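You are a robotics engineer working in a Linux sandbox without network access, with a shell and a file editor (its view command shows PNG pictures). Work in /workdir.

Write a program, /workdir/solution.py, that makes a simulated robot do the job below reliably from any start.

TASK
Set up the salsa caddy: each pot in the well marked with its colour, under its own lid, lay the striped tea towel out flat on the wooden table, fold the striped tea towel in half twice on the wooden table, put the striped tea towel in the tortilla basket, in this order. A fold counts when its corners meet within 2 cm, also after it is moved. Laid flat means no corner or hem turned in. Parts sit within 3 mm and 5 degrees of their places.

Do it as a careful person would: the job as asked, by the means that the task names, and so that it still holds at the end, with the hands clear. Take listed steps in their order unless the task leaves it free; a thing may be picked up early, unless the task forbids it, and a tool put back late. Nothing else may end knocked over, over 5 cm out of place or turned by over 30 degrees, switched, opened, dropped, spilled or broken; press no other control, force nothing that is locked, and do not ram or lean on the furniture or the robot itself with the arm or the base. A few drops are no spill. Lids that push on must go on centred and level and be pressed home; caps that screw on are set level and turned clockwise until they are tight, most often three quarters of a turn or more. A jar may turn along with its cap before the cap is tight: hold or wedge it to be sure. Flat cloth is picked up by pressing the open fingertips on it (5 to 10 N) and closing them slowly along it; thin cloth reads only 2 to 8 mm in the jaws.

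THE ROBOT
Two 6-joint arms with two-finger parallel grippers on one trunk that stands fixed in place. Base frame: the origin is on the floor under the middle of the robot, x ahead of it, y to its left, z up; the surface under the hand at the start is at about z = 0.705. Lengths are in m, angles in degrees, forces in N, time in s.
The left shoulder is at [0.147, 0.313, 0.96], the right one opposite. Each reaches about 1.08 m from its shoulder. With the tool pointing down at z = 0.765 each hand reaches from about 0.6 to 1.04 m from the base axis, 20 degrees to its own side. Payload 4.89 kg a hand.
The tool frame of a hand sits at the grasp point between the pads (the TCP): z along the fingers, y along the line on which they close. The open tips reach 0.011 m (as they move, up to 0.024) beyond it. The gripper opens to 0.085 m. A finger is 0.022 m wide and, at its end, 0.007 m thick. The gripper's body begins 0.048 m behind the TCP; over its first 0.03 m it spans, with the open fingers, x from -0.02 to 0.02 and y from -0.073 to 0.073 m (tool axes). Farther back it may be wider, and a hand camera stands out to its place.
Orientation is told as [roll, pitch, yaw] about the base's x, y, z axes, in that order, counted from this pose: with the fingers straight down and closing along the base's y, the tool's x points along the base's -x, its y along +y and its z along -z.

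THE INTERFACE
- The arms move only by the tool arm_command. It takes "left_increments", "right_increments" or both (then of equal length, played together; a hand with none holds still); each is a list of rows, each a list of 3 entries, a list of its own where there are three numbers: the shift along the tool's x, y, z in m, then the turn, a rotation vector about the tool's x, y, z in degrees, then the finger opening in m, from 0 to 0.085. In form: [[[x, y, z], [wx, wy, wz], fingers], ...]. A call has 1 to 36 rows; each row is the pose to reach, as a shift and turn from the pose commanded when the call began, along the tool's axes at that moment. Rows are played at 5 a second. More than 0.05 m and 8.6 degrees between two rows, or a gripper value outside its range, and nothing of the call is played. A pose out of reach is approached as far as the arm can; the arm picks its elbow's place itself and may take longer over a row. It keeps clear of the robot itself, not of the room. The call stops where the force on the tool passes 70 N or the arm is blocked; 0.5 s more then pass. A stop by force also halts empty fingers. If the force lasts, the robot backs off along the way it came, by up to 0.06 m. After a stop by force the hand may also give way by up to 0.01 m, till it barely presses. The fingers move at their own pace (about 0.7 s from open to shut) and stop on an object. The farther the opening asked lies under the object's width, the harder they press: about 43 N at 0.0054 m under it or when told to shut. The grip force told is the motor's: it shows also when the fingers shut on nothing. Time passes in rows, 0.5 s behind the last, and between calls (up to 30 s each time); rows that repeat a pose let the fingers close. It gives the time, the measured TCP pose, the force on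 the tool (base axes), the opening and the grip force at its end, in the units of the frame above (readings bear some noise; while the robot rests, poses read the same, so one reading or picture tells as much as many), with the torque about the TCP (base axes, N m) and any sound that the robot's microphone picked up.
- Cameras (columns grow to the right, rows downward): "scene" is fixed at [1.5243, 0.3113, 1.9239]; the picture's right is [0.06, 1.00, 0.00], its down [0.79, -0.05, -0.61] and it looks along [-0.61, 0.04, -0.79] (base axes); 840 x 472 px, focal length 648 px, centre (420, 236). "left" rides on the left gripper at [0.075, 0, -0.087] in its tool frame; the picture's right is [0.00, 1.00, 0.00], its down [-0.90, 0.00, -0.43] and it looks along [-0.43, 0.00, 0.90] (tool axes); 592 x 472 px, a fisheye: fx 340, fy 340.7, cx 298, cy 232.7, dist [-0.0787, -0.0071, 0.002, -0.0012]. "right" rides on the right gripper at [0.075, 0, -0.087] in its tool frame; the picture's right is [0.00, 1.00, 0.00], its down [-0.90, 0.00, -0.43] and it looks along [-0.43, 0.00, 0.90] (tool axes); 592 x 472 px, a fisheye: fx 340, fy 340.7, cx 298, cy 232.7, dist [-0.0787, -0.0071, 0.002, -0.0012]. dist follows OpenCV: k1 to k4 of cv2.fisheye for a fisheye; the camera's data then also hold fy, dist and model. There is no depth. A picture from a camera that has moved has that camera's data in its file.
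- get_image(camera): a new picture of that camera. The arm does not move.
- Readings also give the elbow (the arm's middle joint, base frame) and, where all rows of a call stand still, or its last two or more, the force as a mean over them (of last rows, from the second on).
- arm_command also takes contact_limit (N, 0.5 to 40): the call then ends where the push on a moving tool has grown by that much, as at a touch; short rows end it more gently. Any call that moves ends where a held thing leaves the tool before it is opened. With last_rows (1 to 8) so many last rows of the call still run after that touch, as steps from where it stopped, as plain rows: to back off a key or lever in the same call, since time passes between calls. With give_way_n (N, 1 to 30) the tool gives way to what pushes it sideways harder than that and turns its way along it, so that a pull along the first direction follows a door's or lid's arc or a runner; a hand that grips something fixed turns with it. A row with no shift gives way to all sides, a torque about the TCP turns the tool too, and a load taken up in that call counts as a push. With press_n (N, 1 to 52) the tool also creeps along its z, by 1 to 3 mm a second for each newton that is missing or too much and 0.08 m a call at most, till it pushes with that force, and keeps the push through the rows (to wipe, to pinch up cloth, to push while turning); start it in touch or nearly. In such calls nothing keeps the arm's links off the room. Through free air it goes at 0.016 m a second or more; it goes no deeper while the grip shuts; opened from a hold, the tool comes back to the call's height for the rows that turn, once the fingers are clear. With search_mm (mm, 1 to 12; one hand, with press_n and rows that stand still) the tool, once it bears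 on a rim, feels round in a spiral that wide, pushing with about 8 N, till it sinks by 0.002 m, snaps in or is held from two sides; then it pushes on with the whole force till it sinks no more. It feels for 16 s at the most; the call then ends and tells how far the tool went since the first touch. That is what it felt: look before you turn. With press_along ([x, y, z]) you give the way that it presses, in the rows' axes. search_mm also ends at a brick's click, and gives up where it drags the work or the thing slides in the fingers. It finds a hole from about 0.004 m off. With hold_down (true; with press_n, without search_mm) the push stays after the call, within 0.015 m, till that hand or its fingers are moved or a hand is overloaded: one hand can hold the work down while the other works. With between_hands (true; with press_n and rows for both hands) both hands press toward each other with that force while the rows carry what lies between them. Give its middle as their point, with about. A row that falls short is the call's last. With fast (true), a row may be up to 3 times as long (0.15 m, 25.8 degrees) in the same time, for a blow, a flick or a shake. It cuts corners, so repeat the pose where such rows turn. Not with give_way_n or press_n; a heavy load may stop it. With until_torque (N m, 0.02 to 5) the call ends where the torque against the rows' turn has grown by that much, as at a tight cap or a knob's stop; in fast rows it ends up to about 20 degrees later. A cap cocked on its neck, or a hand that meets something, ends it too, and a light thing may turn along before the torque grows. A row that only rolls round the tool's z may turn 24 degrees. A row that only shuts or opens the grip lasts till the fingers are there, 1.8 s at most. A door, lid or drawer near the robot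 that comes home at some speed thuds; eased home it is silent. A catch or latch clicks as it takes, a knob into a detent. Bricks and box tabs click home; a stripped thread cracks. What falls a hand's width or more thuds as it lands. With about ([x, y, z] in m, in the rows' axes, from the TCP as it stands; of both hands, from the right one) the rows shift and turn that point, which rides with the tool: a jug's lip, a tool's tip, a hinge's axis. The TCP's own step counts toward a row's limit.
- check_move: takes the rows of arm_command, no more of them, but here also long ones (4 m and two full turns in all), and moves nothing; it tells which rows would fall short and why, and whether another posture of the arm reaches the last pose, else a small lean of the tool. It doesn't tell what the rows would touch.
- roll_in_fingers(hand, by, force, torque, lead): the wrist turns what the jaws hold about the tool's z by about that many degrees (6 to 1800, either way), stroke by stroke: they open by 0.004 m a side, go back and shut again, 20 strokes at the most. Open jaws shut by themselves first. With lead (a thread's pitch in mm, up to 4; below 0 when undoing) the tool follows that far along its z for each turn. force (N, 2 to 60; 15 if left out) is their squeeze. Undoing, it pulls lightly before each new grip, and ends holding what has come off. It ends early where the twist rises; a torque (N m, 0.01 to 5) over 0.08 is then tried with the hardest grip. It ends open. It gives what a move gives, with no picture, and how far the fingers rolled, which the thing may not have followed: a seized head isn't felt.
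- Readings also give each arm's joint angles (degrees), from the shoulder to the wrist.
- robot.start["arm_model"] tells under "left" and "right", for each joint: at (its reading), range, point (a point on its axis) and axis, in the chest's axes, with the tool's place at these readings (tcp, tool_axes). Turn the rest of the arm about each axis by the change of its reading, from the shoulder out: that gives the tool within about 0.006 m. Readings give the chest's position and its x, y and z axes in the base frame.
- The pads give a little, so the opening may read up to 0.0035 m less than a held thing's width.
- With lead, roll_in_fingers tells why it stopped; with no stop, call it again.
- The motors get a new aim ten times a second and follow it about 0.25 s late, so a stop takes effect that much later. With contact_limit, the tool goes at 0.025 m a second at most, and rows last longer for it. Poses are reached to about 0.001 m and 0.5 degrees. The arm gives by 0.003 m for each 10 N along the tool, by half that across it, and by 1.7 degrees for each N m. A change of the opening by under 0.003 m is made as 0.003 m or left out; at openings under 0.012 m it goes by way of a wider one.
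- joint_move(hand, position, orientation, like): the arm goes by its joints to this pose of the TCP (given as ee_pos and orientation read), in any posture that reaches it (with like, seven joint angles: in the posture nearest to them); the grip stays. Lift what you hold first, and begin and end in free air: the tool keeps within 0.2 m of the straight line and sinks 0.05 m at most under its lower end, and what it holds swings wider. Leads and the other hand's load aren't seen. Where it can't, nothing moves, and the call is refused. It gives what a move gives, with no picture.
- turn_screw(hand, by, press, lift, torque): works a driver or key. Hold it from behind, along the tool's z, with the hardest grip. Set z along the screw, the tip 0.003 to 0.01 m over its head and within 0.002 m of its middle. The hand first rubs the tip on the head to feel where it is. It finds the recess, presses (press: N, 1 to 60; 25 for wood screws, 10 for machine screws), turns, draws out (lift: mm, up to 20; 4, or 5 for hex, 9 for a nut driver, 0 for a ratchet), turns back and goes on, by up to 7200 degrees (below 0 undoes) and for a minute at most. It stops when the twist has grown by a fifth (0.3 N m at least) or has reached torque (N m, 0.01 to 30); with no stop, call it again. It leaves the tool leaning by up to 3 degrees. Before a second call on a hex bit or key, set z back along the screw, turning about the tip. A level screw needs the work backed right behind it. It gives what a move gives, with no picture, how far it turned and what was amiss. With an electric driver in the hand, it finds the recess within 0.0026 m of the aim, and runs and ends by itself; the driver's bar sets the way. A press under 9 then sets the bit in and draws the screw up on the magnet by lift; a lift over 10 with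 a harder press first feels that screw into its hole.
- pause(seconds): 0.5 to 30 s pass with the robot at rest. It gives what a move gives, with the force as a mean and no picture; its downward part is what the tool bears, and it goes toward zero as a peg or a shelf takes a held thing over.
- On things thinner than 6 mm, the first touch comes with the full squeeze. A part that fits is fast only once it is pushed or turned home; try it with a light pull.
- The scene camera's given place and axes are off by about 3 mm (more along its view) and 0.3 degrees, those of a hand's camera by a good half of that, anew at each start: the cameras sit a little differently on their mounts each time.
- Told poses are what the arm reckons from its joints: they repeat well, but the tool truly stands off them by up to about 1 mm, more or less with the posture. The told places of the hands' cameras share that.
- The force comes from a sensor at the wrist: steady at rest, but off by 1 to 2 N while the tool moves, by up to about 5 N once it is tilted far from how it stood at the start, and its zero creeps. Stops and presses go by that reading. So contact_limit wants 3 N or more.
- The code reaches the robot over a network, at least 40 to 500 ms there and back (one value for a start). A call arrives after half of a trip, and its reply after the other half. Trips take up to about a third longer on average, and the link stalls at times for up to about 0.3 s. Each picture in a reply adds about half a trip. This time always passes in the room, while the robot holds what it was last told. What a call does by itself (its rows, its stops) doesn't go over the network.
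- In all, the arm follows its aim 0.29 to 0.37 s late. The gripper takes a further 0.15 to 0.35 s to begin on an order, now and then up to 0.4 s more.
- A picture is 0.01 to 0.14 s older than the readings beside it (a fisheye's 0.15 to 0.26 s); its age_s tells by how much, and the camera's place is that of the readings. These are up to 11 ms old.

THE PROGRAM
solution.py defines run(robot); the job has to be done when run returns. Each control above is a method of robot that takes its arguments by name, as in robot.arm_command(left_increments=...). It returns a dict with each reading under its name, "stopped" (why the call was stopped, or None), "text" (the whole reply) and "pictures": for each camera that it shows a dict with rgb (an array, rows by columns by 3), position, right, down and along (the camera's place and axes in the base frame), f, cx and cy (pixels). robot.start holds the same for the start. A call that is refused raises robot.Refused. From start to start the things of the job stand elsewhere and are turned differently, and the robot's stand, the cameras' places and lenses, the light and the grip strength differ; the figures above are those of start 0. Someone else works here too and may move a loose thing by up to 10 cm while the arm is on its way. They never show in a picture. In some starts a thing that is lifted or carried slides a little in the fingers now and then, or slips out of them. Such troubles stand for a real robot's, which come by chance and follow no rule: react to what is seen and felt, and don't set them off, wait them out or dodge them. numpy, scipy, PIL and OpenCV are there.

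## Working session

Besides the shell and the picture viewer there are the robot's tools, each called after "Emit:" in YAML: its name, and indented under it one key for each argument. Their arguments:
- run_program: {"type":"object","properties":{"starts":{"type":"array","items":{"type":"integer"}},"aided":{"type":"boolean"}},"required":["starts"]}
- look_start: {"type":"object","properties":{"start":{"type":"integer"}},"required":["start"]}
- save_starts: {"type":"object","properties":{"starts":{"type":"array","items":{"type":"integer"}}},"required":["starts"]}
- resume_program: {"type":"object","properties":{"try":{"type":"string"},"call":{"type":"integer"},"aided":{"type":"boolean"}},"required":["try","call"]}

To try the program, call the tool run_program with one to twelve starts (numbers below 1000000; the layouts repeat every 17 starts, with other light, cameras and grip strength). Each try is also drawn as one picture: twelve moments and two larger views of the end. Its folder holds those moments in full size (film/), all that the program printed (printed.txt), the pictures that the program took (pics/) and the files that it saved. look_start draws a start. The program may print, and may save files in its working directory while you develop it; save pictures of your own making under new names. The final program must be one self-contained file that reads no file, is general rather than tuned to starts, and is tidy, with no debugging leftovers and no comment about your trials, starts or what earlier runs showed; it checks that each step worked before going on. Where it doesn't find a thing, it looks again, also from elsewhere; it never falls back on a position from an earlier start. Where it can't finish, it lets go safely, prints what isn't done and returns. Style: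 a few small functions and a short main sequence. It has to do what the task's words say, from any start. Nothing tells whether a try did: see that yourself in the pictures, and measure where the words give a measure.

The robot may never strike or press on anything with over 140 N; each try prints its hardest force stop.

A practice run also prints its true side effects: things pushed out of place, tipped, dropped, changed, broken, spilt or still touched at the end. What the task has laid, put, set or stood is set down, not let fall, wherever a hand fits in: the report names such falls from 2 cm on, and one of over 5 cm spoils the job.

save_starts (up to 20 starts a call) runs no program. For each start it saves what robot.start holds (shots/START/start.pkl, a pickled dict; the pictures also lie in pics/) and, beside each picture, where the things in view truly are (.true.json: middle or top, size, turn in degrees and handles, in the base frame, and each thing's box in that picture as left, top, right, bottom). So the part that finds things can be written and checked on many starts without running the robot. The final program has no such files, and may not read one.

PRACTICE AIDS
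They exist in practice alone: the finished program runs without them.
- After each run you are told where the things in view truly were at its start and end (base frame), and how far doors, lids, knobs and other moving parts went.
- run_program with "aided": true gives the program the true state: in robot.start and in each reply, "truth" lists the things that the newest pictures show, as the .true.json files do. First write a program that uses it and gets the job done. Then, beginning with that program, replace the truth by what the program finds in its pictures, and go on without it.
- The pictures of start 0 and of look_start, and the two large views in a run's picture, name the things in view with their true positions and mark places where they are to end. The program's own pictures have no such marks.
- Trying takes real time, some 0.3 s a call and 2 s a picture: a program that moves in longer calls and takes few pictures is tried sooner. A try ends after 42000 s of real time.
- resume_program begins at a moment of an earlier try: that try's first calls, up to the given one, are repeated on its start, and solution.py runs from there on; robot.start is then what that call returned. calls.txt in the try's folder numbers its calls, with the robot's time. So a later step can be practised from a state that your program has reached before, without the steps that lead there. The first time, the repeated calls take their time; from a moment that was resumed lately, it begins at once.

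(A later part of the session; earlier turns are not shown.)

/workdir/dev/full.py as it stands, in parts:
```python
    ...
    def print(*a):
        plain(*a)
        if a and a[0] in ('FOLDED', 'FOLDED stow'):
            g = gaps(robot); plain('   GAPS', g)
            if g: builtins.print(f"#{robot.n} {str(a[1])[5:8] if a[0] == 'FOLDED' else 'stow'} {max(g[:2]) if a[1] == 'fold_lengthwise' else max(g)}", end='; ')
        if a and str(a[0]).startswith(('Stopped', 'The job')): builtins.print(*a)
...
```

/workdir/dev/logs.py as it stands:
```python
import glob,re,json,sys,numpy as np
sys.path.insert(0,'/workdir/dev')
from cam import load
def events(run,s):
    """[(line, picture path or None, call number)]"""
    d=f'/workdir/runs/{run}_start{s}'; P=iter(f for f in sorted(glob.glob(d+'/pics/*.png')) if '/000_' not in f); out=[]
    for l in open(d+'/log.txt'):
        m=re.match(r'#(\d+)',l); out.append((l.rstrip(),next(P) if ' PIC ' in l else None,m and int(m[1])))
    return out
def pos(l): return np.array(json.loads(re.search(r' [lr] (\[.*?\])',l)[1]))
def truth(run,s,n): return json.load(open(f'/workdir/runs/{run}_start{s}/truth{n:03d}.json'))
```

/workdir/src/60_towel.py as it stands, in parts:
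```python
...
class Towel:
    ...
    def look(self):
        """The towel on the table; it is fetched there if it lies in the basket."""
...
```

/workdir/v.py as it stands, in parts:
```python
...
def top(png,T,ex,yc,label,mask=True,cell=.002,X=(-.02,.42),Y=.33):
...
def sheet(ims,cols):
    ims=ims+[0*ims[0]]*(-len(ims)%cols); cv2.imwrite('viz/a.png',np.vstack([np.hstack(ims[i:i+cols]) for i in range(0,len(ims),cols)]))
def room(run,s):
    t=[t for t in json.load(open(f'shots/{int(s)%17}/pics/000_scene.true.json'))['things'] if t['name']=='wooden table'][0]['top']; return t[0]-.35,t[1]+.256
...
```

Emit:
run_program:
  starts: [50,51,52,53,54,55,56,57,58,59,60,61]
  aided: true

```text
start 50: the program ran to its end; ended at 440 s after 216 calls; force stops 0; side effects: none; picture: runs/017_start50/film.png
truly, at the start (base frame, m): salsa pot middle [0.737, 0.487, 0.738], turned -91.0 degrees; salsa lid middle [0.64, 0.403, 0.728], turned -91.0 degrees; salsa pot middle [0.743, 0.392, 0.738], turned -41.0 degrees; salsa lid middle [0.642, 0.575, 0.728], turned -91.0 degrees; salsa pot middle [0.752, 0.628, 0.734], turned -118.0 degrees; salsa lid middle [0.641, 0.489, 0.728], turned -91.0 degrees; striped tea towel middle [0.587, 0.211, 0.731], its own corners [[0.574, 0.172, 0.706], [0.567, 0.314, 0.706], [0.615, 0.276, 0.706], [0.62, 0.043, 0.706]], 21% lying open; wooden table top [0.736, -0.136, 0.705], turned 0.0 degrees; tortilla basket top [0.872, 0.19, 0.709], turned -90.0 degrees; coffee mill crank middle [0.74, -0.337, 0.903], turned to 0.0 degrees (shut 0.0, open 360.0); coffee mill middle [0.74, -0.27, 0.788], turned -90.0 degrees; coffee mill drawer middle [0.718, -0.27, 0.737], slid to 0.0 (shut 0.0, open 0.075); salsa caddy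 middle [0.517, 0.52, 0.717], turned -90.0 degrees; teal gym shorts middle [0.52, -0.283, 0.74], its own corners (two of the hem, then the upper outer ends) [[0.569, -0.294, 0.706], [0.564, -0.177, 0.706], [0.453, -0.164, 0.71], [0.43, -0.312, 0.707]], the middle of its top edge [0.499, -0.206, 0.706], 18% lying open; coffee pad middle [0.85, -0.175, 0.723], turned 0.0 degrees; coffee pad middle [0.85, -0.175, 0.711], turned 0.0 degrees
truly, at the end (base frame, m): salsa pot middle [0.525, 0.59, 0.741], turned -1.0 degrees; salsa lid middle [0.525, 0.591, 0.773], turned -1.0 degrees; salsa pot middle [0.526, 0.52, 0.741], turned -86.0 degrees; salsa lid middle [0.526, 0.521, 0.773], turned -1.0 degrees; salsa pot middle [0.525, 0.451, 0.741], turned -28.0 degrees; salsa lid middle [0.524, 0.451, 0.773], turned -1.0 degrees; striped tea towel middle [0.882, 0.199, 0.716], its own corners [[0.96, 0.113, 0.717], [0.934, 0.096, 0.71], [0.963, 0.097, 0.71], [0.958, 0.093, 0.71]], 23% lying open; wooden table top [0.736, -0.136, 0.705], turned 0.0 degrees; tortilla basket top [0.872, 0.19, 0.709], turned -90.0 degrees; coffee mill crank middle [0.74, -0.337, 0.903], turned to 0.0 degrees (shut 0.0, open 360.0); teal gym shorts middle [0.52, -0.283, 0.74], its own corners (two of the hem, then the upper outer ends) [[0.569, -0.294, 0.706], [0.564, -0.176, 0.706], [0.453, -0.164, 0.71], [0.43, -0.312, 0.707]], the middle of its top edge [0.499, -0.206, 0.706], 18% lying open; tortilla basket middle [0.872, 0.19, 0.725], turned -90.0 degrees; coffee mill middle [0.74, -0.27, 0.788], turned -90.0 degrees; coffee mill drawer middle [0.718, -0.27, 0.737], slid to 0.0 (shut 0.0, open 0.075); mug middle [0.694, -0.431, 0.751], turned 150.0 degrees
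truly, parts that move: coffee mill crank turns from 0 (shut) to 360 (open) degrees: 0 at the start, 0 to 0 on the way, 0 at the end; coffee mill drawer slides from 0 (shut) to 75 (open) mm: 0 at the start, 0 to 0 on the way, 0 at the end
#183 len 10; #199 acr 28; #215 stow 32; The job is done.

start 51: the program ran to its end; ended at 644 s after 295 calls; force stops 0; side effects: taco towel is still touched; picture: runs/017_start51/film.png
truly, at the start (base frame, m): salsa pot middle [0.709, 0.655, 0.738], turned 2.0 degrees; salsa lid middle [0.626, 0.592, 0.728], turned -94.0 degrees; salsa pot middle [0.727, 0.568, 0.738], turned 96.0 degrees; salsa lid middle [0.638, 0.796, 0.728], turned -56.0 degrees; salsa pot middle [0.729, 0.808, 0.735], turned -21.0 degrees; salsa lid middle [0.632, 0.678, 0.728], turned -94.0 degrees; striped tea towel middle [0.561, 0.314, 0.73], its own corners [[0.536, 0.28, 0.706], [0.52, 0.426, 0.706], [0.589, 0.386, 0.706], [0.626, 0.153, 0.706]], 23% lying open; wooden table top [0.736, 0.014, 0.705], turned 0.0 degrees; tortilla basket top [0.87, 0.339, 0.709], turned -99.0 degrees; teal gym shorts middle [0.52, -0.133, 0.74], its own corners (two of the hem, then the upper outer ends) [[0.569, -0.144, 0.706], [0.564, -0.027, 0.706], [0.453, -0.014, 0.71], [0.43, -0.162, 0.707]], the middle of its top edge [0.499, -0.056, 0.706], 18% lying open; coffee mill crank middle [0.74, -0.187, 0.903], turned to 0.0 degrees (shut 0.0, open 360.0); coffee mill drawer middle [0.718, -0.12, 0.737], slid to 0.0 (shut 0.0, open 0.075); coffee mill middle [0.74, -0.12, 0.788], turned -90.0 degrees
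truly, at the end (base frame, m): salsa pot middle [0.709, 0.656, 0.738], turned 2.0 degrees; salsa lid middle [0.626, 0.592, 0.728], turned -94.0 degrees; salsa pot middle [0.735, 0.573, 0.738], turned 95.0 degrees; salsa lid middle [0.639, 0.796, 0.728], turned -56.0 degrees; salsa pot middle [0.729, 0.808, 0.735], turned -21.0 degrees; salsa lid middle [0.632, 0.678, 0.728], turned -94.0 degrees; striped tea towel middle [0.538, 0.35, 0.721], its own corners [[0.532, 0.298, 0.706], [0.581, 0.257, 0.707], [0.54, 0.443, 0.709], [0.471, 0.381, 0.706]], 23% lying open; wooden table top [0.736, 0.014, 0.705], turned 0.0 degrees; tortilla basket top [0.88, 0.341, 0.709], turned -90.0 degrees; tortilla basket middle [0.88, 0.341, 0.725], turned -90.0 degrees; salsa caddy middle [0.517, 0.67, 0.717], turned -90.0 degrees; coffee pad middle [0.85, -0.025, 0.723], turned 0.0 degrees; coffee pad middle [0.85, -0.025, 0.711], turned 0.0 degrees; salsa pot board middle [0.68, 0.675, 0.709], turned -94.0 degrees; coffee mill drawer middle [0.718, -0.12, 0.737], slid to 0.0 (shut 0.0, open 0.075); teal gym shorts middle [0.52, -0.133, 0.74], its own corners (two of the hem, then the upper outer ends) [[0.569, -0.144, 0.706], [0.564, -0.026, 0.706], [0.453, -0.014, 0.71], [0.43, -0.162, 0.707]], the middle of its top edge [0.499, -0.056, 0.706], 18% lying open
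truly, parts that move: coffee mill crank turns from 0 (shut) to 360 (open) degrees: 0 at the start, 0 to 0 on the way, 0 at the end; coffee mill drawer slides from 0 (shut) to 75 (open) mm: 0 at the start, 0 to 0 on the way, 0 at the end
#99 len 15; #115 acr 108; #224 len 30; #240 acr 220; TIME UP at 295

start 52: the program ran to its end; ended at 726 s after 324 calls; force stops 0; side effects: taco towel is still touched; picture: runs/017_start52/film.png
truly, at the start (base frame, m): salsa pot middle [0.835, 0.53, 0.738], turned -90.0 degrees; salsa lid middle [0.746, 0.4, 0.727], turned 36.0 degrees; salsa pot middle [0.835, 0.444, 0.738], turned -90.0 degrees; salsa lid middle [0.752, 0.609, 0.728], turned -80.0 degrees; salsa pot middle [0.835, 0.616, 0.738], turned -90.0 degrees; salsa lid middle [0.739, 0.53, 0.728], turned -90.0 degrees; striped tea towel middle [0.657, 0.198, 0.732], its own corners [[0.635, 0.168, 0.706], [0.633, 0.309, 0.706], [0.696, 0.272, 0.726], [0.679, 0.057, 0.706]], 18% lying open; wooden table top [0.836, -0.136, 0.705], turned 0.0 degrees; tortilla basket top [0.961, 0.187, 0.709], turned -96.0 degrees; salsa caddy middle [0.617, 0.52, 0.717], turned -90.0 degrees; teal gym shorts middle [0.62, -0.283, 0.74], its own corners (two of the hem, then the upper outer ends) [[0.669, -0.294, 0.706], [0.664, -0.177, 0.706], [0.553, -0.164, 0.71], [0.53, -0.312, 0.707]], the middle of its top edge [0.599, -0.206, 0.706], 18% lying open; coffee mill crank middle [0.84, -0.337, 0.903], turned to 0.0 degrees (shut 0.0, open 360.0); salsa pot board middle [0.787, 0.53, 0.709], turned -90.0 degrees; coffee mill drawer middle [0.818, -0.27, 0.737], slid to 0.0 (shut 0.0, open 0.075); coffee mill middle [0.84, -0.27, 0.788], turned -90.0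 degrees
truly, at the end (base frame, m): salsa pot middle [0.625, 0.59, 0.741], turned 0.0 degrees; salsa lid middle [0.626, 0.59, 0.773], turned 128.0 degrees; salsa pot middle [0.626, 0.52, 0.741], turned -135.0 degrees; salsa lid middle [0.626, 0.521, 0.773], turned 10.0 degrees; salsa pot middle [0.625, 0.45, 0.741], turned -135.0 degrees; salsa lid middle [0.625, 0.451, 0.773], turned 0.0 degrees; striped tea towel middle [0.707, -0.034, 0.766], its own corners [[0.709, 0.066, 0.717], [0.74, -0.108, 0.911], [0.77, -0.135, 0.709], [0.544, 0.126, 0.718]], 27% lying open; wooden table top [0.836, -0.136, 0.705], turned 0.0 degrees; tortilla basket top [0.976, 0.186, 0.709], turned -90.0 degrees; coffee mill crank middle [0.84, -0.337, 0.903], turned to 0.0 degrees (shut 0.0, open 360.0); coffee mill middle [0.84, -0.27, 0.788], turned -90.0 degrees; coffee mill drawer middle [0.818, -0.27, 0.737], slid to 0.0 (shut 0.0, open 0.075); teal gym shorts middle [0.62, -0.283, 0.74], its own corners (two of the hem, then the upper outer ends) [[0.669, -0.294, 0.706], [0.664, -0.176, 0.706], [0.553, -0.164, 0.71], [0.53, -0.312, 0.707]], the middle of its top edge [0.599, -0.206, 0.706], 18% lying open; coffee pad middle [0.95, -0.175, 0.723], turned 0.0 degrees; coffee pad middle [0.95, -0.175, 0.711], turned 0.0 degrees; coffee dripper middle [1.057, -0.228, 0.864], turned 170.0 degrees
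truly, parts that move: coffee mill crank turns from 0 (shut) to 360 (open) degrees: 0 at the start, 0 to 0 on the way, 0 at the end; coffee mill drawer slides from 0 (shut) to 75 (open) mm: 0 at the start, 0 to 0 on the way, 0 at the end
#175 len 12; #191 acr 37; #269 len 10; #285 acr 14; #301 stow 58; TIME UP at 324

start 53: the program ran to its end; ended at 604 s after 222 calls; force stops 0; side effects: taco towel is still touched; picture: runs/017_start53/film.png
truly, at the start (base frame, m): salsa pot middle [0.735, 0.63, 0.738], turned -90.0 degrees; salsa lid middle [0.639, 0.544, 0.728], turned -90.0 degrees; salsa pot middle [0.716, 0.495, 0.735], turned -168.0 degrees; salsa lid middle [0.637, 0.769, 0.725], turned -113.0 degrees; salsa pot middle [0.755, 0.721, 0.738], turned -54.0 degrees; salsa lid middle [0.624, 0.647, 0.728], turned -161.0 degrees; striped tea towel middle [0.65, 0.265, 0.735], its own corners [[0.64, 0.231, 0.706], [0.638, 0.375, 0.711], [0.686, 0.345, 0.716], [0.655, 0.111, 0.706]], 19% lying open; wooden table top [0.736, -0.036, 0.705], turned 0.0 degrees; tortilla basket top [0.828, 0.291, 0.709], turned -85.0 degrees; salsa caddy middle [0.517, 0.62, 0.717], turned -90.0 degrees; coffee mill crank middle [0.74, -0.237, 0.903], turned to 0.0 degrees (shut 0.0, open 360.0); teal gym shorts middle [0.52, -0.183, 0.74], its own corners (two of the hem, then the upper outer ends) [[0.569, -0.194, 0.706], [0.564, -0.077, 0.706], [0.453, -0.064, 0.71], [0.43, -0.212, 0.707]], the middle of its top edge [0.499, -0.106, 0.706], 18% lying open; coffee mill middle [0.74, -0.17, 0.788], turned -90.0 degrees; coffee mill drawer middle [0.718, -0.17, 0.737], slid to 0.0 (shut 0.0, open 0.075); salsa pot board middle [0.687, 0.63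, 0.709], turned -90.0 degrees; coffee pad middle [0.85, -0.075, 0.723], turned 0.0 degrees
truly, at the end (base frame, m): salsa pot middle [0.735, 0.63, 0.738], turned -90.0 degrees; salsa lid middle [0.639, 0.544, 0.728], turned -90.0 degrees; salsa pot middle [0.718, 0.498, 0.736], turned -169.0 degrees; salsa lid middle [0.637, 0.769, 0.725], turned -113.0 degrees; salsa pot middle [0.755, 0.721, 0.738], turned -54.0 degrees; salsa lid middle [0.624, 0.647, 0.728], turned -161.0 degrees; striped tea towel middle [0.563, 0.223, 0.708], its own corners [[0.429, 0.049, 0.706], [0.426, 0.383, 0.713], [0.711, 0.441, 0.71], [0.685, 0.042, 0.706]], 89% lying open; wooden table top [0.736, -0.036, 0.705], turned 0.0 degrees; tortilla basket top [0.865, 0.288, 0.709], turned -90.0 degrees; salsa caddy middle [0.517, 0.62, 0.717], turned -90.0 degrees; teal gym shorts middle [0.52, -0.183, 0.74], its own corners (two of the hem, then the upper outer ends) [[0.569, -0.194, 0.706], [0.563, -0.076, 0.706], [0.453, -0.064, 0.71], [0.43, -0.212, 0.707]], the middle of its top edge [0.499, -0.106, 0.706], 18% lying open; salsa pot board middle [0.687, 0.63, 0.709], turned -90.0 degrees; coffee mill drawer middle [0.718, -0.17, 0.737], slid to 0.0 (shut 0.0, open 0.075); coffee mill middle [0.74, -0.17, 0.788], turned -90.0 degrees; tortilla basket middle [0.865, 0.288, 0.725], turned -90.0 degrees; coffee pad middle [0.85, -0.075, 0.723], turned 0.0 degrees
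truly, parts that move: coffee mill crank turns from 0 (shut) to 360 (open) degrees: 0 at the start, 0 to 0 on the way, 0 at the end; coffee mill drawer slides from 0 (shut) to 75 (open) mm: 0 at the start, 0 to 0 on the way, 0 at the end
TIME UP at 222

start 54: the program ran to its end; ended at 707 s after 345 calls; force stops 0; side effects: taco towel is still touched; picture: runs/017_start54/film.png
truly, at the start (base frame, m): salsa pot middle [0.844, 0.578, 0.738], turned -93.0 degrees; salsa lid middle [0.744, 0.497, 0.728], turned -93.0 degrees; salsa pot middle [0.824, 0.488, 0.738], turned 5.0 degrees; salsa lid middle [0.769, 0.674, 0.728], turned -80.0 degrees; salsa pot middle [0.849, 0.664, 0.738], turned -93.0 degrees; salsa lid middle [0.729, 0.573, 0.728], turned 91.0 degrees; striped tea towel middle [0.715, 0.18, 0.733], its own corners [[0.696, 0.145, 0.706], [0.665, 0.281, 0.706], [0.729, 0.262, 0.711], [0.722, 0.032, 0.706]], 22% lying open; wooden table top [0.836, -0.087, 0.705], turned 0.0 degrees; tortilla basket top [0.944, 0.252, 0.709], turned -80.0 degrees; teal gym shorts middle [0.62, -0.233, 0.74], its own corners (two of the hem, then the upper outer ends) [[0.669, -0.244, 0.706], [0.664, -0.127, 0.706], [0.553, -0.114, 0.71], [0.53, -0.262, 0.707]], the middle of its top edge [0.599, -0.156, 0.706], 18% lying open; salsa caddy middle [0.617, 0.57, 0.717], turned -90.0 degrees; coffee mill crank middle [0.84, -0.287, 0.903], turned to 0.0 degrees (shut 0.0, open 360.0); coffee mill drawer middle [0.818, -0.22, 0.737], slid to 0.0 (shut 0.0, open 0.075); coffee mill middle [0.84, -0.22, 0.788], turned -90.0 degrees; salsa pot board middle [0.797, 0.581, 0.709], turned -93.0 degrees; coffee pad middle [0.95, -0.125, 0.723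], turned 0.0 degrees
truly, at the end (base frame, m): salsa pot middle [0.624, 0.641, 0.741], turned -3.0 degrees; salsa lid middle [0.625, 0.641, 0.773], turned -3.0 degrees; salsa pot middle [0.625, 0.57, 0.741], turned 65.0 degrees; salsa lid middle [0.624, 0.571, 0.773], turned 10.0 degrees; salsa pot middle [0.624, 0.5, 0.741], turned -137.0 degrees; salsa lid middle [0.623, 0.501, 0.773], turned -180.0 degrees; striped tea towel middle [0.603, 0.169, 0.709], its own corners [[0.585, 0.406, 0.706], [0.745, 0.105, 0.716], [0.553, -0.094, 0.711], [0.71, 0.249, 0.706]], 52% lying open; wooden table top [0.836, -0.087, 0.705], turned 0.0 degrees; tortilla basket top [0.981, 0.252, 0.709], turned -90.0 degrees; salsa caddy middle [0.616, 0.57, 0.717], turned -90.0 degrees; salsa pot board middle [0.797, 0.581, 0.709], turned -93.0 degrees; tortilla basket middle [0.981, 0.252, 0.725], turned -90.0 degrees; coffee pad middle [0.95, -0.125, 0.723], turned 0.0 degrees; coffee pad middle [0.95, -0.125, 0.711], turned 0.0 degrees; coffee mill drawer middle [0.818, -0.22, 0.737], slid to 0.0 (shut 0.0, open 0.075); teal gym shorts middle [0.62, -0.233, 0.74], its own corners (two of the hem, then the upper outer ends) [[0.669, -0.244, 0.706], [0.664, -0.126, 0.706], [0.553, -0.114, 0.71], [0.53, -0.262, 0.707]], the middle of its top edge [0.599, -0.156, 0.706], 18% lying open
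truly, parts that move: coffee mill crank turns from 0 (shut) to 360 (open) degrees: 0 at the start, 0 to 0 on the way, 0 at the end; coffee mill drawer slides from 0 (shut) to 75 (open) mm: 0 at the start, 0 to 0 on the way, 0 at the end
#183 len 41; #199 acr 90; TIME UP at 345

start 55: the program ran to its end; ended at 282 s after 129 calls; force stops 0; side effects: none; picture: runs/017_start55/film.png
truly, at the start (base frame, m): salsa pot middle [0.785, 0.58, 0.738], turned -90.0 degrees; salsa lid middle [0.689, 0.494, 0.728], turned -90.0 degrees; salsa pot middle [0.785, 0.494, 0.738], turned -90.0 degrees; salsa lid middle [0.661, 0.715, 0.725], turned 174.0 degrees; salsa pot middle [0.788, 0.656, 0.738], turned -117.0 degrees; salsa lid middle [0.689, 0.58, 0.728], turned -90.0 degrees; striped tea towel middle [0.706, 0.189, 0.733], its own corners [[0.687, 0.161, 0.706], [0.684, 0.311, 0.706], [0.757, 0.246, 0.725], [0.712, 0.014, 0.706]], 20% lying open; wooden table top [0.786, -0.087, 0.705], turned 0.0 degrees; tortilla basket top [0.892, 0.253, 0.709], turned -99.0 degrees; salsa caddy middle [0.567, 0.57, 0.717], turned -90.0 degrees; salsa pot board middle [0.737, 0.58, 0.709], turned -90.0 degrees; teal gym shorts middle [0.57, -0.233, 0.74], its own corners (two of the hem, then the upper outer ends) [[0.619, -0.244, 0.706], [0.614, -0.127, 0.706], [0.503, -0.114, 0.71], [0.48, -0.262, 0.707]], the middle of its top edge [0.549, -0.156, 0.706], 18% lying open; coffee mill crank middle [0.79, -0.287, 0.903], turned to 0.0 degrees (shut 0.0, open 360.0); coffee mill middle [0.79, -0.22, 0.788], turned -90.0 degrees; coffee mill drawer middle [0.768, -0.22, 0.737], slid to 0.0 (shut 0.0, open 0.075)
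truly, at the end (base frame, m): salsa pot middle [0.785, 0.58, 0.738], turned -90.0 degrees; salsa lid middle [0.689, 0.494, 0.728], turned -90.0 degrees; salsa pot middle [0.785, 0.494, 0.738], turned -90.0 degrees; salsa lid middle [0.661, 0.715, 0.725], turned 174.0 degrees; salsa pot middle [0.788, 0.656, 0.738], turned -117.0 degrees; salsa lid middle [0.689, 0.58, 0.728], turned -90.0 degrees; striped tea towel middle [0.93, 0.248, 0.713], its own corners [[0.997, 0.134, 0.712], [0.994, 0.137, 0.71], [0.995, 0.143, 0.71], [1.007, 0.156, 0.716]], 27% lying open; wooden table top [0.786, -0.087, 0.705], turned 0.0 degrees; tortilla basket top [0.922, 0.25, 0.709], turned -90.0 degrees; coffee mill crank middle [0.79, -0.287, 0.903], turned to 0.0 degrees (shut 0.0, open 360.0); teal gym shorts middle [0.57, -0.233, 0.74], its own corners (two of the hem, then the upper outer ends) [[0.619, -0.244, 0.706], [0.614, -0.127, 0.706], [0.503, -0.114, 0.71], [0.48, -0.262, 0.707]], the middle of its top edge [0.549, -0.156, 0.706], 18% lying open; tortilla basket middle [0.922, 0.25, 0.725], turned -90.0 degrees; coffee mill middle [0.79, -0.22, 0.788], turned -90.0 degrees; coffee mill drawer middle [0.768, -0.22, 0.737], slid to 0.0 (shut 0.0, open 0.075); mug middle [0.744, -0.381, 0.751], turned 150.0 degrees
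truly, parts that move: coffee mill crank turns from 0 (shut) to 360 (open) degrees: 0 at the start, 0 to 0 on the way, 0 at the end; coffee mill drawer slides from 0 (shut) to 75 (open) mm: 0 at the start, 0 to 0 on the way, 0 at the end
#96 len 6; #112 acr 18; #128 stow 24; The job is done.

start 56: the program ran to its end; ended at 722 s after 318 calls; force stops 0; side effects: taco towel is still touched; picture: runs/017_start56/film.png
truly, at the start (base frame, m): salsa pot middle [0.668, 0.537, 0.738], turned 88.0 degrees; salsa lid middle [0.574, 0.394, 0.726], turned -50.0 degrees; salsa pot middle [0.686, 0.415, 0.738], turned -78.0 degrees; salsa lid middle [0.568, 0.658, 0.726], turned 167.0 degrees; salsa pot middle [0.668, 0.665, 0.736], turned 127.0 degrees; salsa lid middle [0.57, 0.539, 0.728], turned -133.0 degrees; striped tea towel middle [0.519, 0.18, 0.73], its own corners [[0.504, 0.141, 0.706], [0.494, 0.3, 0.706], [0.535, 0.242, 0.706], [0.531, 0.019, 0.706]], 22% lying open; wooden table top [0.686, -0.136, 0.705], turned 0.0 degrees; tortilla basket top [0.79, 0.19, 0.709], turned -87.0 degrees; salsa caddy middle [0.467, 0.52, 0.717], turned -90.0 degrees; coffee mill crank middle [0.69, -0.337, 0.903], turned to 0.0 degrees (shut 0.0, open 360.0); salsa pot board middle [0.635, 0.531, 0.709], turned -87.0 degrees; coffee mill middle [0.69, -0.27, 0.788], turned -90.0 degrees; coffee mill drawer middle [0.668, -0.27, 0.737], slid to 0.0 (shut 0.0, open 0.075); coffee pad middle [0.8, -0.175, 0.723], turned 0.0 degrees; coffee pad middle [0.8, -0.175, 0.711], turned 0.0 degrees
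truly, at the end (base frame, m): salsa pot middle [0.476, 0.591, 0.741], turned 178.0 degrees; salsa lid middle [0.476, 0.591, 0.773], turned 38.0 degrees; salsa pot middle [0.476, 0.521, 0.741], turned 12.0 degrees; salsa lid middle [0.475, 0.522, 0.773], turned -102.0 degrees; salsa pot middle [0.475, 0.451, 0.741], turned -145.0 degrees; salsa lid middle [0.474, 0.451, 0.773], turned -44.0 degrees; striped tea towel middle [0.58, 0.239, 0.761], its own corners [[0.581, 0.361, 0.706], [0.576, 0.081, 0.706], [0.427, 0.183, 0.717], [0.56, 0.356, 0.915]], 34% lying open; wooden table top [0.686, -0.136, 0.705], turned 0.0 degrees; tortilla basket top [0.823, 0.189, 0.709], turned -90.0 degrees; salsa pot board middle [0.635, 0.531, 0.709], turned -87.0 degrees; salsa caddy middle [0.467, 0.521, 0.717], turned -90.0 degrees; tortilla basket middle [0.823, 0.189, 0.725], turned -90.0 degrees; teal gym shorts middle [0.47, -0.283, 0.74], its own corners (two of the hem, then the upper outer ends) [[0.519, -0.294, 0.706], [0.514, -0.177, 0.706], [0.403, -0.164, 0.71], [0.38, -0.312, 0.707]], the middle of its top edge [0.449, -0.206, 0.706], 18% lying open; coffee mill drawer middle [0.668, -0.27, 0.737], slid to 0.0 (shut 0.0, open 0.075); coffee pad middle [0.8, -0.175, 0.723], turned 0.0 degrees; coffee pad middle [0.8, -0.175, 0.711], turned 0.0 degrees
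truly, parts that move: coffee mill crank turns from 0 (shut) to 360 (open) degrees: 0 at the start, 0 to 0 on the way, 0 at the end; coffee mill drawer slides from 0 (shut) to 75 (open) mm: 0 at the start, 0 to 0 on the way, 0 at the end
#182 len 9; #198 acr 12; #214 stow 50; TIME UP at 318

start 57: the program ran to its end; ended at 272 s after 121 calls; force stops 0; side effects: none; picture: runs/017_start57/film.png
truly, at the start (base frame, m): salsa pot middle [0.737, 0.612, 0.738], turned -93.0 degrees; salsa lid middle [0.643, 0.516, 0.728], turned -67.0 degrees; salsa pot middle [0.748, 0.507, 0.738], turned 168.0 degrees; salsa lid middle [0.652, 0.727, 0.728], turned -26.0 degrees; salsa pot middle [0.752, 0.727, 0.738], turned 32.0 degrees; salsa lid middle [0.658, 0.635, 0.728], turned -1.0 degrees; striped tea towel middle [0.627, 0.284, 0.729], its own corners [[0.61, 0.241, 0.706], [0.643, 0.396, 0.712], [0.658, 0.333, 0.706], [0.609, 0.143, 0.706]], 20% lying open; wooden table top [0.736, -0.036, 0.705], turned 0.0 degrees; tortilla basket top [0.842, 0.288, 0.709], turned -78.0 degrees; coffee mill crank middle [0.74, -0.237, 0.903], turned to 0.0 degrees (shut 0.0, open 360.0); salsa caddy middle [0.517, 0.62, 0.717], turned -90.0 degrees; teal gym shorts middle [0.52, -0.183, 0.74], its own corners (two of the hem, then the upper outer ends) [[0.569, -0.194, 0.706], [0.564, -0.077, 0.706], [0.453, -0.064, 0.71], [0.43, -0.212, 0.707]], the middle of its top edge [0.499, -0.106, 0.706], 18% lying open; coffee mill middle [0.74, -0.17, 0.788], turned -90.0 degrees; coffee mill drawer middle [0.718, -0.17, 0.737], slid to 0.0 (shut 0.0, open 0.075); salsa pot board middle [0.689, 0.615, 0.709], turned -93.0 degrees; coffee pad middle [0.85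, -0.075, 0.723], turned 0.0 degrees
truly, at the end (base frame, m): salsa pot middle [0.737, 0.612, 0.738], turned -93.0 degrees; salsa lid middle [0.643, 0.516, 0.728], turned -67.0 degrees; salsa pot middle [0.748, 0.507, 0.738], turned 168.0 degrees; salsa lid middle [0.652, 0.727, 0.728], turned -26.0 degrees; salsa pot middle [0.752, 0.727, 0.738], turned 32.0 degrees; salsa lid middle [0.658, 0.635, 0.728], turned -1.0 degrees; striped tea towel middle [0.877, 0.287, 0.713], its own corners [[0.969, 0.205, 0.71], [0.945, 0.176, 0.71], [0.949, 0.176, 0.712], [0.935, 0.174, 0.713]], 28% lying open; wooden table top [0.736, -0.036, 0.705], turned 0.0 degrees; tortilla basket top [0.87, 0.289, 0.709], turned -90.0 degrees; coffee mill crank middle [0.74, -0.237, 0.903], turned to 0.0 degrees (shut 0.0, open 360.0); teal gym shorts middle [0.52, -0.183, 0.74], its own corners (two of the hem, then the upper outer ends) [[0.569, -0.194, 0.706], [0.564, -0.077, 0.706], [0.453, -0.064, 0.71], [0.43, -0.212, 0.707]], the middle of its top edge [0.499, -0.106, 0.706], 18% lying open; tortilla basket middle [0.87, 0.289, 0.725], turned -90.0 degrees; coffee mill middle [0.74, -0.17, 0.788], turned -90.0 degrees; coffee mill drawer middle [0.718, -0.17, 0.737], slid to 0.0 (shut 0.0, open 0.075); mug middle [0.694, -0.331, 0.751], turned 150.0 degrees
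truly, parts that move: coffee mill crank turns from 0 (shut) to 360 (open) degrees: 0 at the start, 0 to 0 on the way, 0 at the end; coffee mill drawer slides from 0 (shut) to 75 (open) mm: 0 at the start, 0 to 0 on the way, 0 at the end
#88 len 6; #104 acr 94; #120 stow 46; The job is done.

start 58: the program ran to its end; ended at 467 s after 241 calls; force stops 0; side effects: none; picture: runs/017_start58/film.png
truly, at the start (base frame, m): salsa pot middle [0.735, 0.63, 0.738], turned -90.0 degrees; salsa lid middle [0.677, 0.514, 0.728], turned 101.0 degrees; salsa pot middle [0.757, 0.524, 0.738], turned -99.0 degrees; salsa lid middle [0.65, 0.721, 0.728], turned -100.0 degrees; salsa pot middle [0.734, 0.727, 0.738], turned 57.0 degrees; salsa lid middle [0.619, 0.637, 0.728], turned -12.0 degrees; striped tea towel middle [0.596, 0.256, 0.73], its own corners [[0.599, 0.232, 0.706], [0.556, 0.372, 0.706], [0.637, 0.335, 0.706], [0.606, 0.098, 0.706]], 21% lying open; wooden table top [0.736, -0.036, 0.705], turned 0.0 degrees; tortilla basket top [0.828, 0.291, 0.709], turned -82.0 degrees; teal gym shorts middle [0.52, -0.183, 0.74], its own corners (two of the hem, then the upper outer ends) [[0.569, -0.194, 0.706], [0.564, -0.077, 0.706], [0.453, -0.064, 0.71], [0.43, -0.212, 0.707]], the middle of its top edge [0.499, -0.106, 0.706], 18% lying open; salsa caddy middle [0.517, 0.62, 0.717], turned -90.0 degrees; coffee mill crank middle [0.74, -0.237, 0.903], turned to 0.0 degrees (shut 0.0, open 360.0); coffee mill drawer middle [0.718, -0.17, 0.737], slid to 0.0 (shut 0.0, open 0.075); coffee mill middle [0.74, -0.17, 0.788], turned -90.0 degrees
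truly, at the end (base frame, m): salsa pot middle [0.525, 0.69, 0.741], turned 0.0 degrees; salsa lid middle [0.525, 0.69, 0.773], turned -169.0 degrees; salsa pot middle [0.525, 0.62, 0.741], turned -9.0 degrees; salsa lid middle [0.525, 0.621, 0.773], turned -10.0 degrees; salsa pot middle [0.525, 0.55, 0.741], turned -3.0 degrees; salsa lid middle [0.525, 0.55, 0.773], turned 77.0 degrees; striped tea towel middle [0.867, 0.283, 0.713], its own corners [[0.948, 0.183, 0.717], [0.937, 0.181, 0.71], [0.946, 0.179, 0.711], [0.934, 0.176, 0.712]], 26% lying open; wooden table top [0.736, -0.036, 0.705], turned 0.0 degrees; tortilla basket top [0.862, 0.29, 0.709], turned -90.0 degrees; coffee mill crank middle [0.74, -0.237, 0.903], turned to 0.0 degrees (shut 0.0, open 360.0); teal gym shorts middle [0.52, -0.183, 0.74], its own corners (two of the hem, then the upper outer ends) [[0.569, -0.194, 0.706], [0.563, -0.075, 0.706], [0.452, -0.064, 0.71], [0.43, -0.212, 0.707]], the middle of its top edge [0.499, -0.106, 0.706], 18% lying open; tortilla basket middle [0.862, 0.29, 0.725], turned -90.0 degrees; coffee mill middle [0.74, -0.17, 0.788], turned -90.0 degrees; coffee mill drawer middle [0.718, -0.17, 0.737], slid to 0.0 (shut 0.0, open 0.075); mug middle [0.694, -0.331, 0.751], turned 150.0 degrees
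truly, parts that move: coffee mill crank turns from 0 (shut) to 360 (open) degrees: 0 at the start, 0 to 0 on the way, 0 at the end; coffee mill drawer slides from 0 (shut) to 75 (open) mm: 0 at the start, 0 to 0 on the way, 0 at the end
#208 len 13; #224 acr 18; #240 stow 16; The job is done.

start 59: the program ran to its end; ended at 363 s after 172 calls; force stops 0; side effects: none; picture: runs/017_start59/film.png
truly, at the start (base frame, m): salsa pot middle [0.685, 0.623, 0.738], turned 18.0 degrees; salsa lid middle [0.602, 0.464, 0.728], turned 112.0 degrees; salsa pot middle [0.713, 0.458, 0.738], turned -118.0 degrees; salsa lid middle [0.589, 0.666, 0.728], turned -90.0 degrees; salsa pot middle [0.696, 0.7, 0.738], turned 4.0 degrees; salsa lid middle [0.589, 0.58, 0.728], turned -90.0 degrees; striped tea towel middle [0.604, 0.187, 0.729], its own corners [[0.586, 0.158, 0.706], [0.581, 0.313, 0.706], [0.641, 0.274, 0.706], [0.611, 0.032, 0.706]], 20% lying open; wooden table top [0.686, -0.087, 0.705], turned 0.0 degrees; tortilla basket top [0.802, 0.242, 0.709], turned -81.0 degrees; salsa caddy middle [0.467, 0.57, 0.717], turned -90.0 degrees; salsa pot board middle [0.637, 0.58, 0.709], turned -90.0 degrees; coffee mill crank middle [0.69, -0.287, 0.903], turned to 0.0 degrees (shut 0.0, open 360.0); coffee mill middle [0.69, -0.22, 0.788], turned -90.0 degrees; coffee mill drawer middle [0.668, -0.22, 0.737], slid to 0.0 (shut 0.0, open 0.075); teal gym shorts middle [0.47, -0.233, 0.74], its own corners (two of the hem, then the upper outer ends) [[0.519, -0.244, 0.706], [0.514, -0.127, 0.706], [0.403, -0.114, 0.71], [0.38, -0.262, 0.707]], the middle of its top edge [0.449, -0.156, 0.706], 18% lying open; coffee pad middle [0.8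, -0.125, 0.723], turned 0.0 degrees
truly, at the end (base frame, m): salsa pot middle [0.685, 0.623, 0.738], turned 18.0 degrees; salsa lid middle [0.602, 0.464, 0.728], turned 112.0 degrees; salsa pot middle [0.713, 0.458, 0.738], turned -118.0 degrees; salsa lid middle [0.589, 0.666, 0.728], turned -90.0 degrees; salsa pot middle [0.696, 0.7, 0.738], turned 4.0 degrees; salsa lid middle [0.589, 0.58, 0.728], turned -90.0 degrees; striped tea towel middle [0.827, 0.234, 0.713], its own corners [[0.9, 0.127, 0.712], [0.897, 0.13, 0.71], [0.906, 0.134, 0.71], [0.872, 0.139, 0.717]], 25% lying open; wooden table top [0.686, -0.087, 0.705], turned 0.0 degrees; tortilla basket top [0.826, 0.239, 0.709], turned -90.0 degrees; coffee mill crank middle [0.69, -0.287, 0.903], turned to 0.0 degrees (shut 0.0, open 360.0); teal gym shorts middle [0.47, -0.233, 0.74], its own corners (two of the hem, then the upper outer ends) [[0.519, -0.244, 0.706], [0.514, -0.127, 0.706], [0.403, -0.114, 0.71], [0.38, -0.262, 0.707]], the middle of its top edge [0.449, -0.156, 0.706], 18% lying open; tortilla basket middle [0.826, 0.239, 0.725], turned -90.0 degrees; coffee mill middle [0.69, -0.22, 0.788], turned -90.0 degrees; coffee mill drawer middle [0.668, -0.22, 0.737], slid to 0.0 (shut 0.0, open 0.075); mug middle [0.644, -0.381, 0.751], turned 150.0 degrees
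truly, parts that move: coffee mill crank turns from 0 (shut) to 360 (open) degrees: 0 at the start, 0 to 0 on the way, 0 at the end; coffee mill drawer slides from 0 (shut) to 75 (open) mm: 0 at the start, 0 to 0 on the way, 0 at the end
#139 len 21; #155 acr 31; #171 stow 35; The job is done.

start 60: the program ran to its end; ended at 685 s after 334 calls; force stops 0; side effects: taco towel is still touched; picture: runs/017_start60/film.png
truly, at the start (base frame, m): salsa pot middle [0.786, 0.537, 0.738], turned -91.0 degrees; salsa lid middle [0.669, 0.428, 0.728], turned 15.0 degrees; salsa pot middle [0.794, 0.42, 0.738], turned -109.0 degrees; salsa lid middle [0.68, 0.649, 0.728], turned -58.0 degrees; salsa pot middle [0.776, 0.634, 0.738], turned -45.0 degrees; salsa lid middle [0.69, 0.538, 0.728], turned -91.0 degrees; striped tea towel middle [0.68, 0.192, 0.728], its own corners [[0.654, 0.154, 0.706], [0.657, 0.307, 0.706], [0.726, 0.266, 0.706], [0.72, 0.028, 0.706]], 23% lying open; wooden table top [0.786, -0.136, 0.705], turned 0.0 degrees; tortilla basket top [0.886, 0.213, 0.709], turned -87.0 degrees; salsa caddy middle [0.567, 0.52, 0.717], turned -90.0 degrees; teal gym shorts middle [0.57, -0.283, 0.74], its own corners (two of the hem, then the upper outer ends) [[0.619, -0.294, 0.706], [0.614, -0.177, 0.706], [0.503, -0.164, 0.71], [0.48, -0.312, 0.707]], the middle of its top edge [0.549, -0.206, 0.706], 18% lying open; coffee mill crank middle [0.79, -0.337, 0.903], turned to 0.0 degrees (shut 0.0, open 360.0); coffee mill middle [0.79, -0.27, 0.788], turned -90.0 degrees; coffee mill drawer middle [0.768, -0.27, 0.737], slid to 0.0 (shut 0.0, open 0.075); coffee pad middle [0.9, -0.175, 0.723], turned 0.0 degrees; coffee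 pad middle [0.9, -0.175, 0.711], turned 0.0 degrees
truly, at the end (base frame, m): salsa pot middle [0.574, 0.591, 0.741], turned -1.0 degrees; salsa lid middle [0.574, 0.59, 0.773], turned 101.0 degrees; salsa pot middle [0.575, 0.521, 0.741], turned -19.0 degrees; salsa lid middle [0.575, 0.522, 0.773], turned 32.0 degrees; salsa pot middle [0.575, 0.45, 0.741], turned -105.0 degrees; salsa lid middle [0.575, 0.45, 0.773], turned -1.0 degrees; striped tea towel middle [0.559, 0.116, 0.716], its own corners [[0.532, 0.306, 0.725], [0.587, -0.057, 0.715], [0.616, -0.119, 0.715], [0.703, 0.295, 0.706]], 57% lying open; wooden table top [0.786, -0.136, 0.705], turned 0.0 degrees; tortilla basket top [0.919, 0.215, 0.709], turned -90.0 degrees; salsa caddy middle [0.567, 0.52, 0.717], turned -90.0 degrees; teal gym shorts middle [0.57, -0.283, 0.74], its own corners (two of the hem, then the upper outer ends) [[0.619, -0.294, 0.706], [0.614, -0.177, 0.706], [0.503, -0.164, 0.71], [0.48, -0.312, 0.707]], the middle of its top edge [0.549, -0.206, 0.706], 18% lying open; salsa pot board middle [0.738, 0.537, 0.709], turned -91.0 degrees; coffee mill drawer middle [0.768, -0.27, 0.737], slid to 0.0 (shut 0.0, open 0.075); coffee mill middle [0.79, -0.27, 0.788], turned -90.0 degrees; coffee pad middle [0.9, -0.175, 0.723], turned 0.0 degrees; coffee pad middle [0.9, -0.175, 0.711], turned 0.0 degrees
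truly, parts that move: coffee mill crank turns from 0 (shut) to 360 (open) degrees: 0 at the start, 0 to 0 on the way, 0 at the end; coffee mill drawer slides from 0 (shut) to 75 (open) mm: 0 at the start, 0 to 0 on the way, 0 at the end
#238 len 9; #254 acr 44; #270 stow 30; TIME UP at 334

start 61: the program ran to its end; ended at 539 s after 246 calls; force stops 0; side effects: taco towel is still touched; gym shorts is still touched; picture: runs/017_start61/film.png
truly, at the start (base frame, m): salsa pot middle [0.84, 0.526, 0.738], turned -90.0 degrees; salsa lid middle [0.757, 0.396, 0.727], turned 8.0 degrees; salsa pot middle [0.877, 0.407, 0.738], turned -101.0 degrees; salsa lid middle [0.749, 0.641, 0.728], turned -177.0 degrees; salsa pot middle [0.84, 0.612, 0.738], turned -90.0 degrees; salsa lid middle [0.742, 0.552, 0.728], turned 23.0 degrees; striped tea towel middle [0.686, 0.158, 0.734], its own corners [[0.671, 0.12, 0.706], [0.642, 0.256, 0.706], [0.699, 0.236, 0.706], [0.69, 0.01, 0.706]], 21% lying open; wooden table top [0.836, -0.136, 0.705], turned 0.0 degrees; tortilla basket top [0.941, 0.186, 0.709], turned -94.0 degrees; salsa caddy middle [0.617, 0.52, 0.717], turned -90.0 degrees; salsa pot board middle [0.792, 0.526, 0.709], turned -90.0 degrees; teal gym shorts middle [0.62, -0.283, 0.74], its own corners (two of the hem, then the upper outer ends) [[0.669, -0.294, 0.706], [0.664, -0.177, 0.706], [0.553, -0.164, 0.71], [0.53, -0.312, 0.707]], the middle of its top edge [0.599, -0.206, 0.706], 18% lying open; coffee mill crank middle [0.84, -0.337, 0.903], turned to 0.0 degrees (shut 0.0, open 360.0); coffee mill drawer middle [0.818, -0.27, 0.737], slid to 0.0 (shut 0.0, open 0.075); coffee mill middle [0.84, -0.27, 0.788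], turned -90.0 degrees
truly, at the end (base frame, m): salsa pot middle [0.84, 0.526, 0.738], turned -90.0 degrees; salsa lid middle [0.755, 0.397, 0.727], turned 9.0 degrees; salsa pot middle [0.877, 0.407, 0.738], turned -101.0 degrees; salsa lid middle [0.749, 0.641, 0.728], turned -177.0 degrees; salsa pot middle [0.84, 0.612, 0.738], turned -90.0 degrees; salsa lid middle [0.742, 0.552, 0.728], turned 23.0 degrees; striped tea towel middle [0.603, 0.101, 0.711], its own corners [[0.557, 0.166, 0.706], [0.589, -0.157, 0.727], [0.806, 0.033, 0.723], [0.564, 0.368, 0.706]], 58% lying open; wooden table top [0.836, -0.136, 0.705], turned 0.0 degrees; tortilla basket top [0.977, 0.185, 0.709], turned -90.0 degrees; teal gym shorts middle [0.62, -0.283, 0.74], its own corners (two of the hem, then the upper outer ends) [[0.669, -0.294, 0.706], [0.664, -0.177, 0.706], [0.553, -0.164, 0.71], [0.53, -0.312, 0.707]], the middle of its top edge [0.599, -0.206, 0.706], 18% lying open; salsa caddy middle [0.617, 0.52, 0.717], turned -90.0 degrees; salsa pot board middle [0.792, 0.526, 0.709], turned -90.0 degrees; coffee mill drawer middle [0.818, -0.27, 0.737], slid to 0.0 (shut 0.0, open 0.075); coffee mill middle [0.84, -0.27, 0.788], turned -90.0 degrees; coffee mill crank middle [0.84, -0.337, 0.903], turned to 0.0 degrees (shut 0.0, open 360.0); coffee pad middle [0.95, -0.175, 0.723], turned 0.0 degrees
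truly, parts that move: coffee mill crank turns from 0 (shut) to 360 (open) degrees: 0 at the start, 0 to 0 on the way, 0 at the end; coffee mill drawer slides from 0 (shut) to 75 (open) mm: 0 at the start, 0 to 0 on the way, 0 at the end
#98 len 65; #114 acr 74; #130 stow 61; TIME UP at 246
```

```bash
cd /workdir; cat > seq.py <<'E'
import sys,re
run=sys.argv[1]
for s in sys.argv[2:]:
    out=[]; op=None; n=0
    for l in open(f'runs/{run}_start{s}/log.txt'):
        m=re.match(r'#(\d+)',l); n=int(m[1]) if m else n
        if 'TOWEL' in l: op=l.split('open ')[1].split()[0]
        if l.startswith('LOOK'): out.append(f"| #{n} {op} u{float(l.split()[2][:-1]):.1f}")
        elif l.startswith('DO'): out.append(''.join(l.split()[1:]))
        elif 'SPAN' in l: out.append(l.split()[1][1:4])
        elif l.startswith('FOLDED'): out.append('F'+l.split()[1][5:8])
        elif 'GAPS' in l: out.append(l.strip()[5:].replace(' ',''))
        elif l.startswith(('LOST',)): out.append(l.strip())
    print(s,' '.join(out))
E
python3 seq.py 017 50 51 52 53 54 55 56 57 58 59 60 61; grep -h FOLDED runs/017_start*/log.txt | wc -l
```

```text
50 | #103 0.21 u19.6 open .35 | #128 0.7 u7.2 open .44 | #153 0.57 u11.7 hem1.0 .34 | #167 0.99 u0.5 Flen [10,5,433,439,432,440] Facr [10,21,16,23,28,15] F [21,29,32,6,18,24]
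51 | #19 0.23 u19.9 open .37 | #44 0.48 u12.9 open .44 | #69 0.5 u48.8 hem1.0 .34 | #83 0.98 u0.7 Flen [5,15,435,435,439,431] Facr [47,69,73,67,108,66] LOST FOLD | #119 0.32 u17.1 open .33 | #150 0.66 u13.9 hem1.0 LOST | #157 0.66 u13.8 hem1.0 LOST | #164 0.66 u13.9 open .41 | #189 0.54 u27.8 hem1.0 .34 | #203 0.97 u1.8 stroke1 | #208 0.97 u0.6 Flen [14,30,419,430,440,410] Facr [27,220,178,24,48,197] LOST FOLD | #244 0.33 u17.2 open LOST | #268 0.19 u20.5 open LOST | #292 0.23 u19.0 open
52 | #109 0.18 u20.4 open LOST | #120 0.19 u20.5 open .39 | #145 0.65 u8.1 hem1.0 .34 | #159 0.99 u0.7 Flen [12,6,433,436,435,434] Facr [7,8,35,32,37,30] LOST FOLD | #195 0.29 u18.1 open .44 | #220 0.56 u10.9 hem1.0 .34 | #234 0.95 u1.7 stroke1 | #239 0.96 u2.7 hem-1.0 .34 | #253 1.0 u0.6 Flen [10,9,427,437,436,428] Facr [6,8,14,7,9,10] F [36,29,58,4,36,29] | #314 0.18 u20.4 open
53 | #19 0.18 u20.1 open .36 | #44 0.28 u18.5 open .34 | #69 0.44 u13.8 hem1.0 .36 | #83 0.95 u2.0 hem-1.0 .33 | #97 0.96 u1.3 hem-1.0 .34 | #111 0.96 u2.9 hem-1.0 .34 | #125 0.97 u2.3 stroke1 | #130 0.92 u2.8 open .44 | #155 0.57 u14.3 hem1.0 .34 | #169 0.97 u1.8 stroke1 | #174 0.97 u2.4 hem-1.0 .34 | #188 0.99 u1.4 stroke1 | #193 1.0 u1.6 hem-1.0 .34 | #207 0.98 u1.3 stroke1 | #212 0.99 u1.6 hem-1.0 .34
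54 | #114 0.22 u19.9 open .44 | #139 0.6 u14.0 hem1.0 .33 | #153 0.91 u2.5 hem1.0 .34 | #167 0.98 u1.1 Flen [41,11,436,432,447,421] Facr [87,83,9,17,90,79] LOST FOLD | #203 0.29 u18.0 open LOST | #227 0.21 u19.9 open .30 | #252 0.65 u8.6 hem-1.0 .30 | #266 0.77 u5.8 hem-1.0 .31 | #280 0.8 u5.7 hem-1.0 .31 | #294 0.83 u4.3 hem-1.0 .32 | #308 0.92 u2.0 stroke2 | #316 0.94 u2.5 open .44 | #341 0.55 u23.9 hem1.0
55 | #19 0.21 u20.1 open .36 | #52 0.47 u13.4 hem-1.0 .35 | #66 0.52 u12.2 hem1.0 .34 | #80 0.97 u1.1 Flen [6,6,436,434,434,436] Facr [2,12,13,16,18,12] F [24,6,5,19,9,24]
56 | #115 0.22 u19.8 open .38 | #140 0.65 u8.9 hem1.0 .34 | #154 0.98 u0.6 LOST FOLD | #160 0.98 u0.7 LOST FOLD | #166 0.98 u0.6 Flen [9,7,433,438,437,434] Facr [7,12,7,2,8,11] F [50,6,43,2,49,8] | #227 0.25 u19.3 open LOST | #251 0.19 u42.2 open LOST | #275 0.18 u20.7 open .33 | #306 0.52 u13.5 open
57 | #19 0.2 u20.2 open .33 | #44 0.36 u16.1 hem-1.0 .32 | #58 0.54 u11.6 hem1.0 .30 | #72 0.98 u0.7 Flen [6,4,429,438,433,434] Facr [11,94,90,5,9,91] F [46,4,38,14,35,11]
58 | #128 0.21 u19.9 open .29 | #153 0.54 u11.3 open .44 | #178 0.61 u12.8 hem1.0 .34 | #192 1.0 u0.7 Flen [6,13,426,436,432,430] Facr [9,18,14,2,12,17] F [16,9,13,12,7,6]
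59 | #17 0.2 u20.4 open .32 | #45 0.49 u15.6 open .42 | #70 0.58 u24.6 open .44 | #95 0.58 u15.7 hem1.0 .31 | #109 0.96 u1.8 hem-1.0 .34 | #123 0.99 u0.6 Flen [21,6,434,421,433,421] Facr [23,24,10,31,20,15] F [31,10,5,35,9,27]
60 | #116 0.24 u18.9 open LOST | #140 0.21 u19.6 open LOST | #164 0.2 u20.0 open .35 | #189 0.47 u13.0 hem1.0 .29 | #203 0.89 u2.4 stroke1 | #208 0.9 u2.1 hem-1.0 .33 | #222 0.94 u1.1 Flen [9,8,434,432,439,427] Facr [10,44,23,16,22,29] F [13,30,4,26,28,17] | #283 0.22 u19.5 open .31 | #314 0.41 u19.6 open .34
61 | #19 0.21 u20.3 open LOST | #43 0.24 u19.0 open .37 | #68 0.82 u5.9 hem1.0 .34 | #82 0.97 u0.9 Flen [11,65,426,432,431,428] Facr [28,68,11,53,74,20] F [34,44,59,31,54,61] | #143 0.22 u19.7 open .31 | #174 0.25 u19.6 open .41 | #199 0.38 u41.1 open .41 | #224 0.48 u34.4 open .42
35
```

```bash
cd /workdir && cat > t20.py <<'E'
"""sheet of flat / fold1 / fold2 / stow pictures: python3 t20.py RUN starts"""
from v import *
run=sys.argv[1]; ims=[]
for s in sys.argv[2:]:
    E=events(run,s); ex,yc=room(run,s); last=None; row=[]; look=None
    for i,(l,p,n) in enumerate(E):
        if p: last=(p,n)
        if l.startswith('LOOK'): look=last
        if l.startswith('FOLDED'):
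            if 'lengthwise' in l:
                if row: ims+=row+[0*row[0]]*(4-len(row))
                row=[top(look[0],truth(run,s,look[1]),ex,yc,f'{s}#{look[1]}',mask=False,X=(-.02,.34),Y=.25)]
            st='stow' in l
            row.append(top(last[0],truth(run,s,last[1]),ex+.33*st,yc+.07*st,f'{s}#{last[1]}',mask=False,X=(-.02,.34),Y=.25))
    if row: ims+=row+[0*row[0]]*(4-len(row))
sheet(ims,8)
E
python3 t20.py 017 50 51 52 54 55 56 57 58 59 60 61
```

```text
(no output)
```

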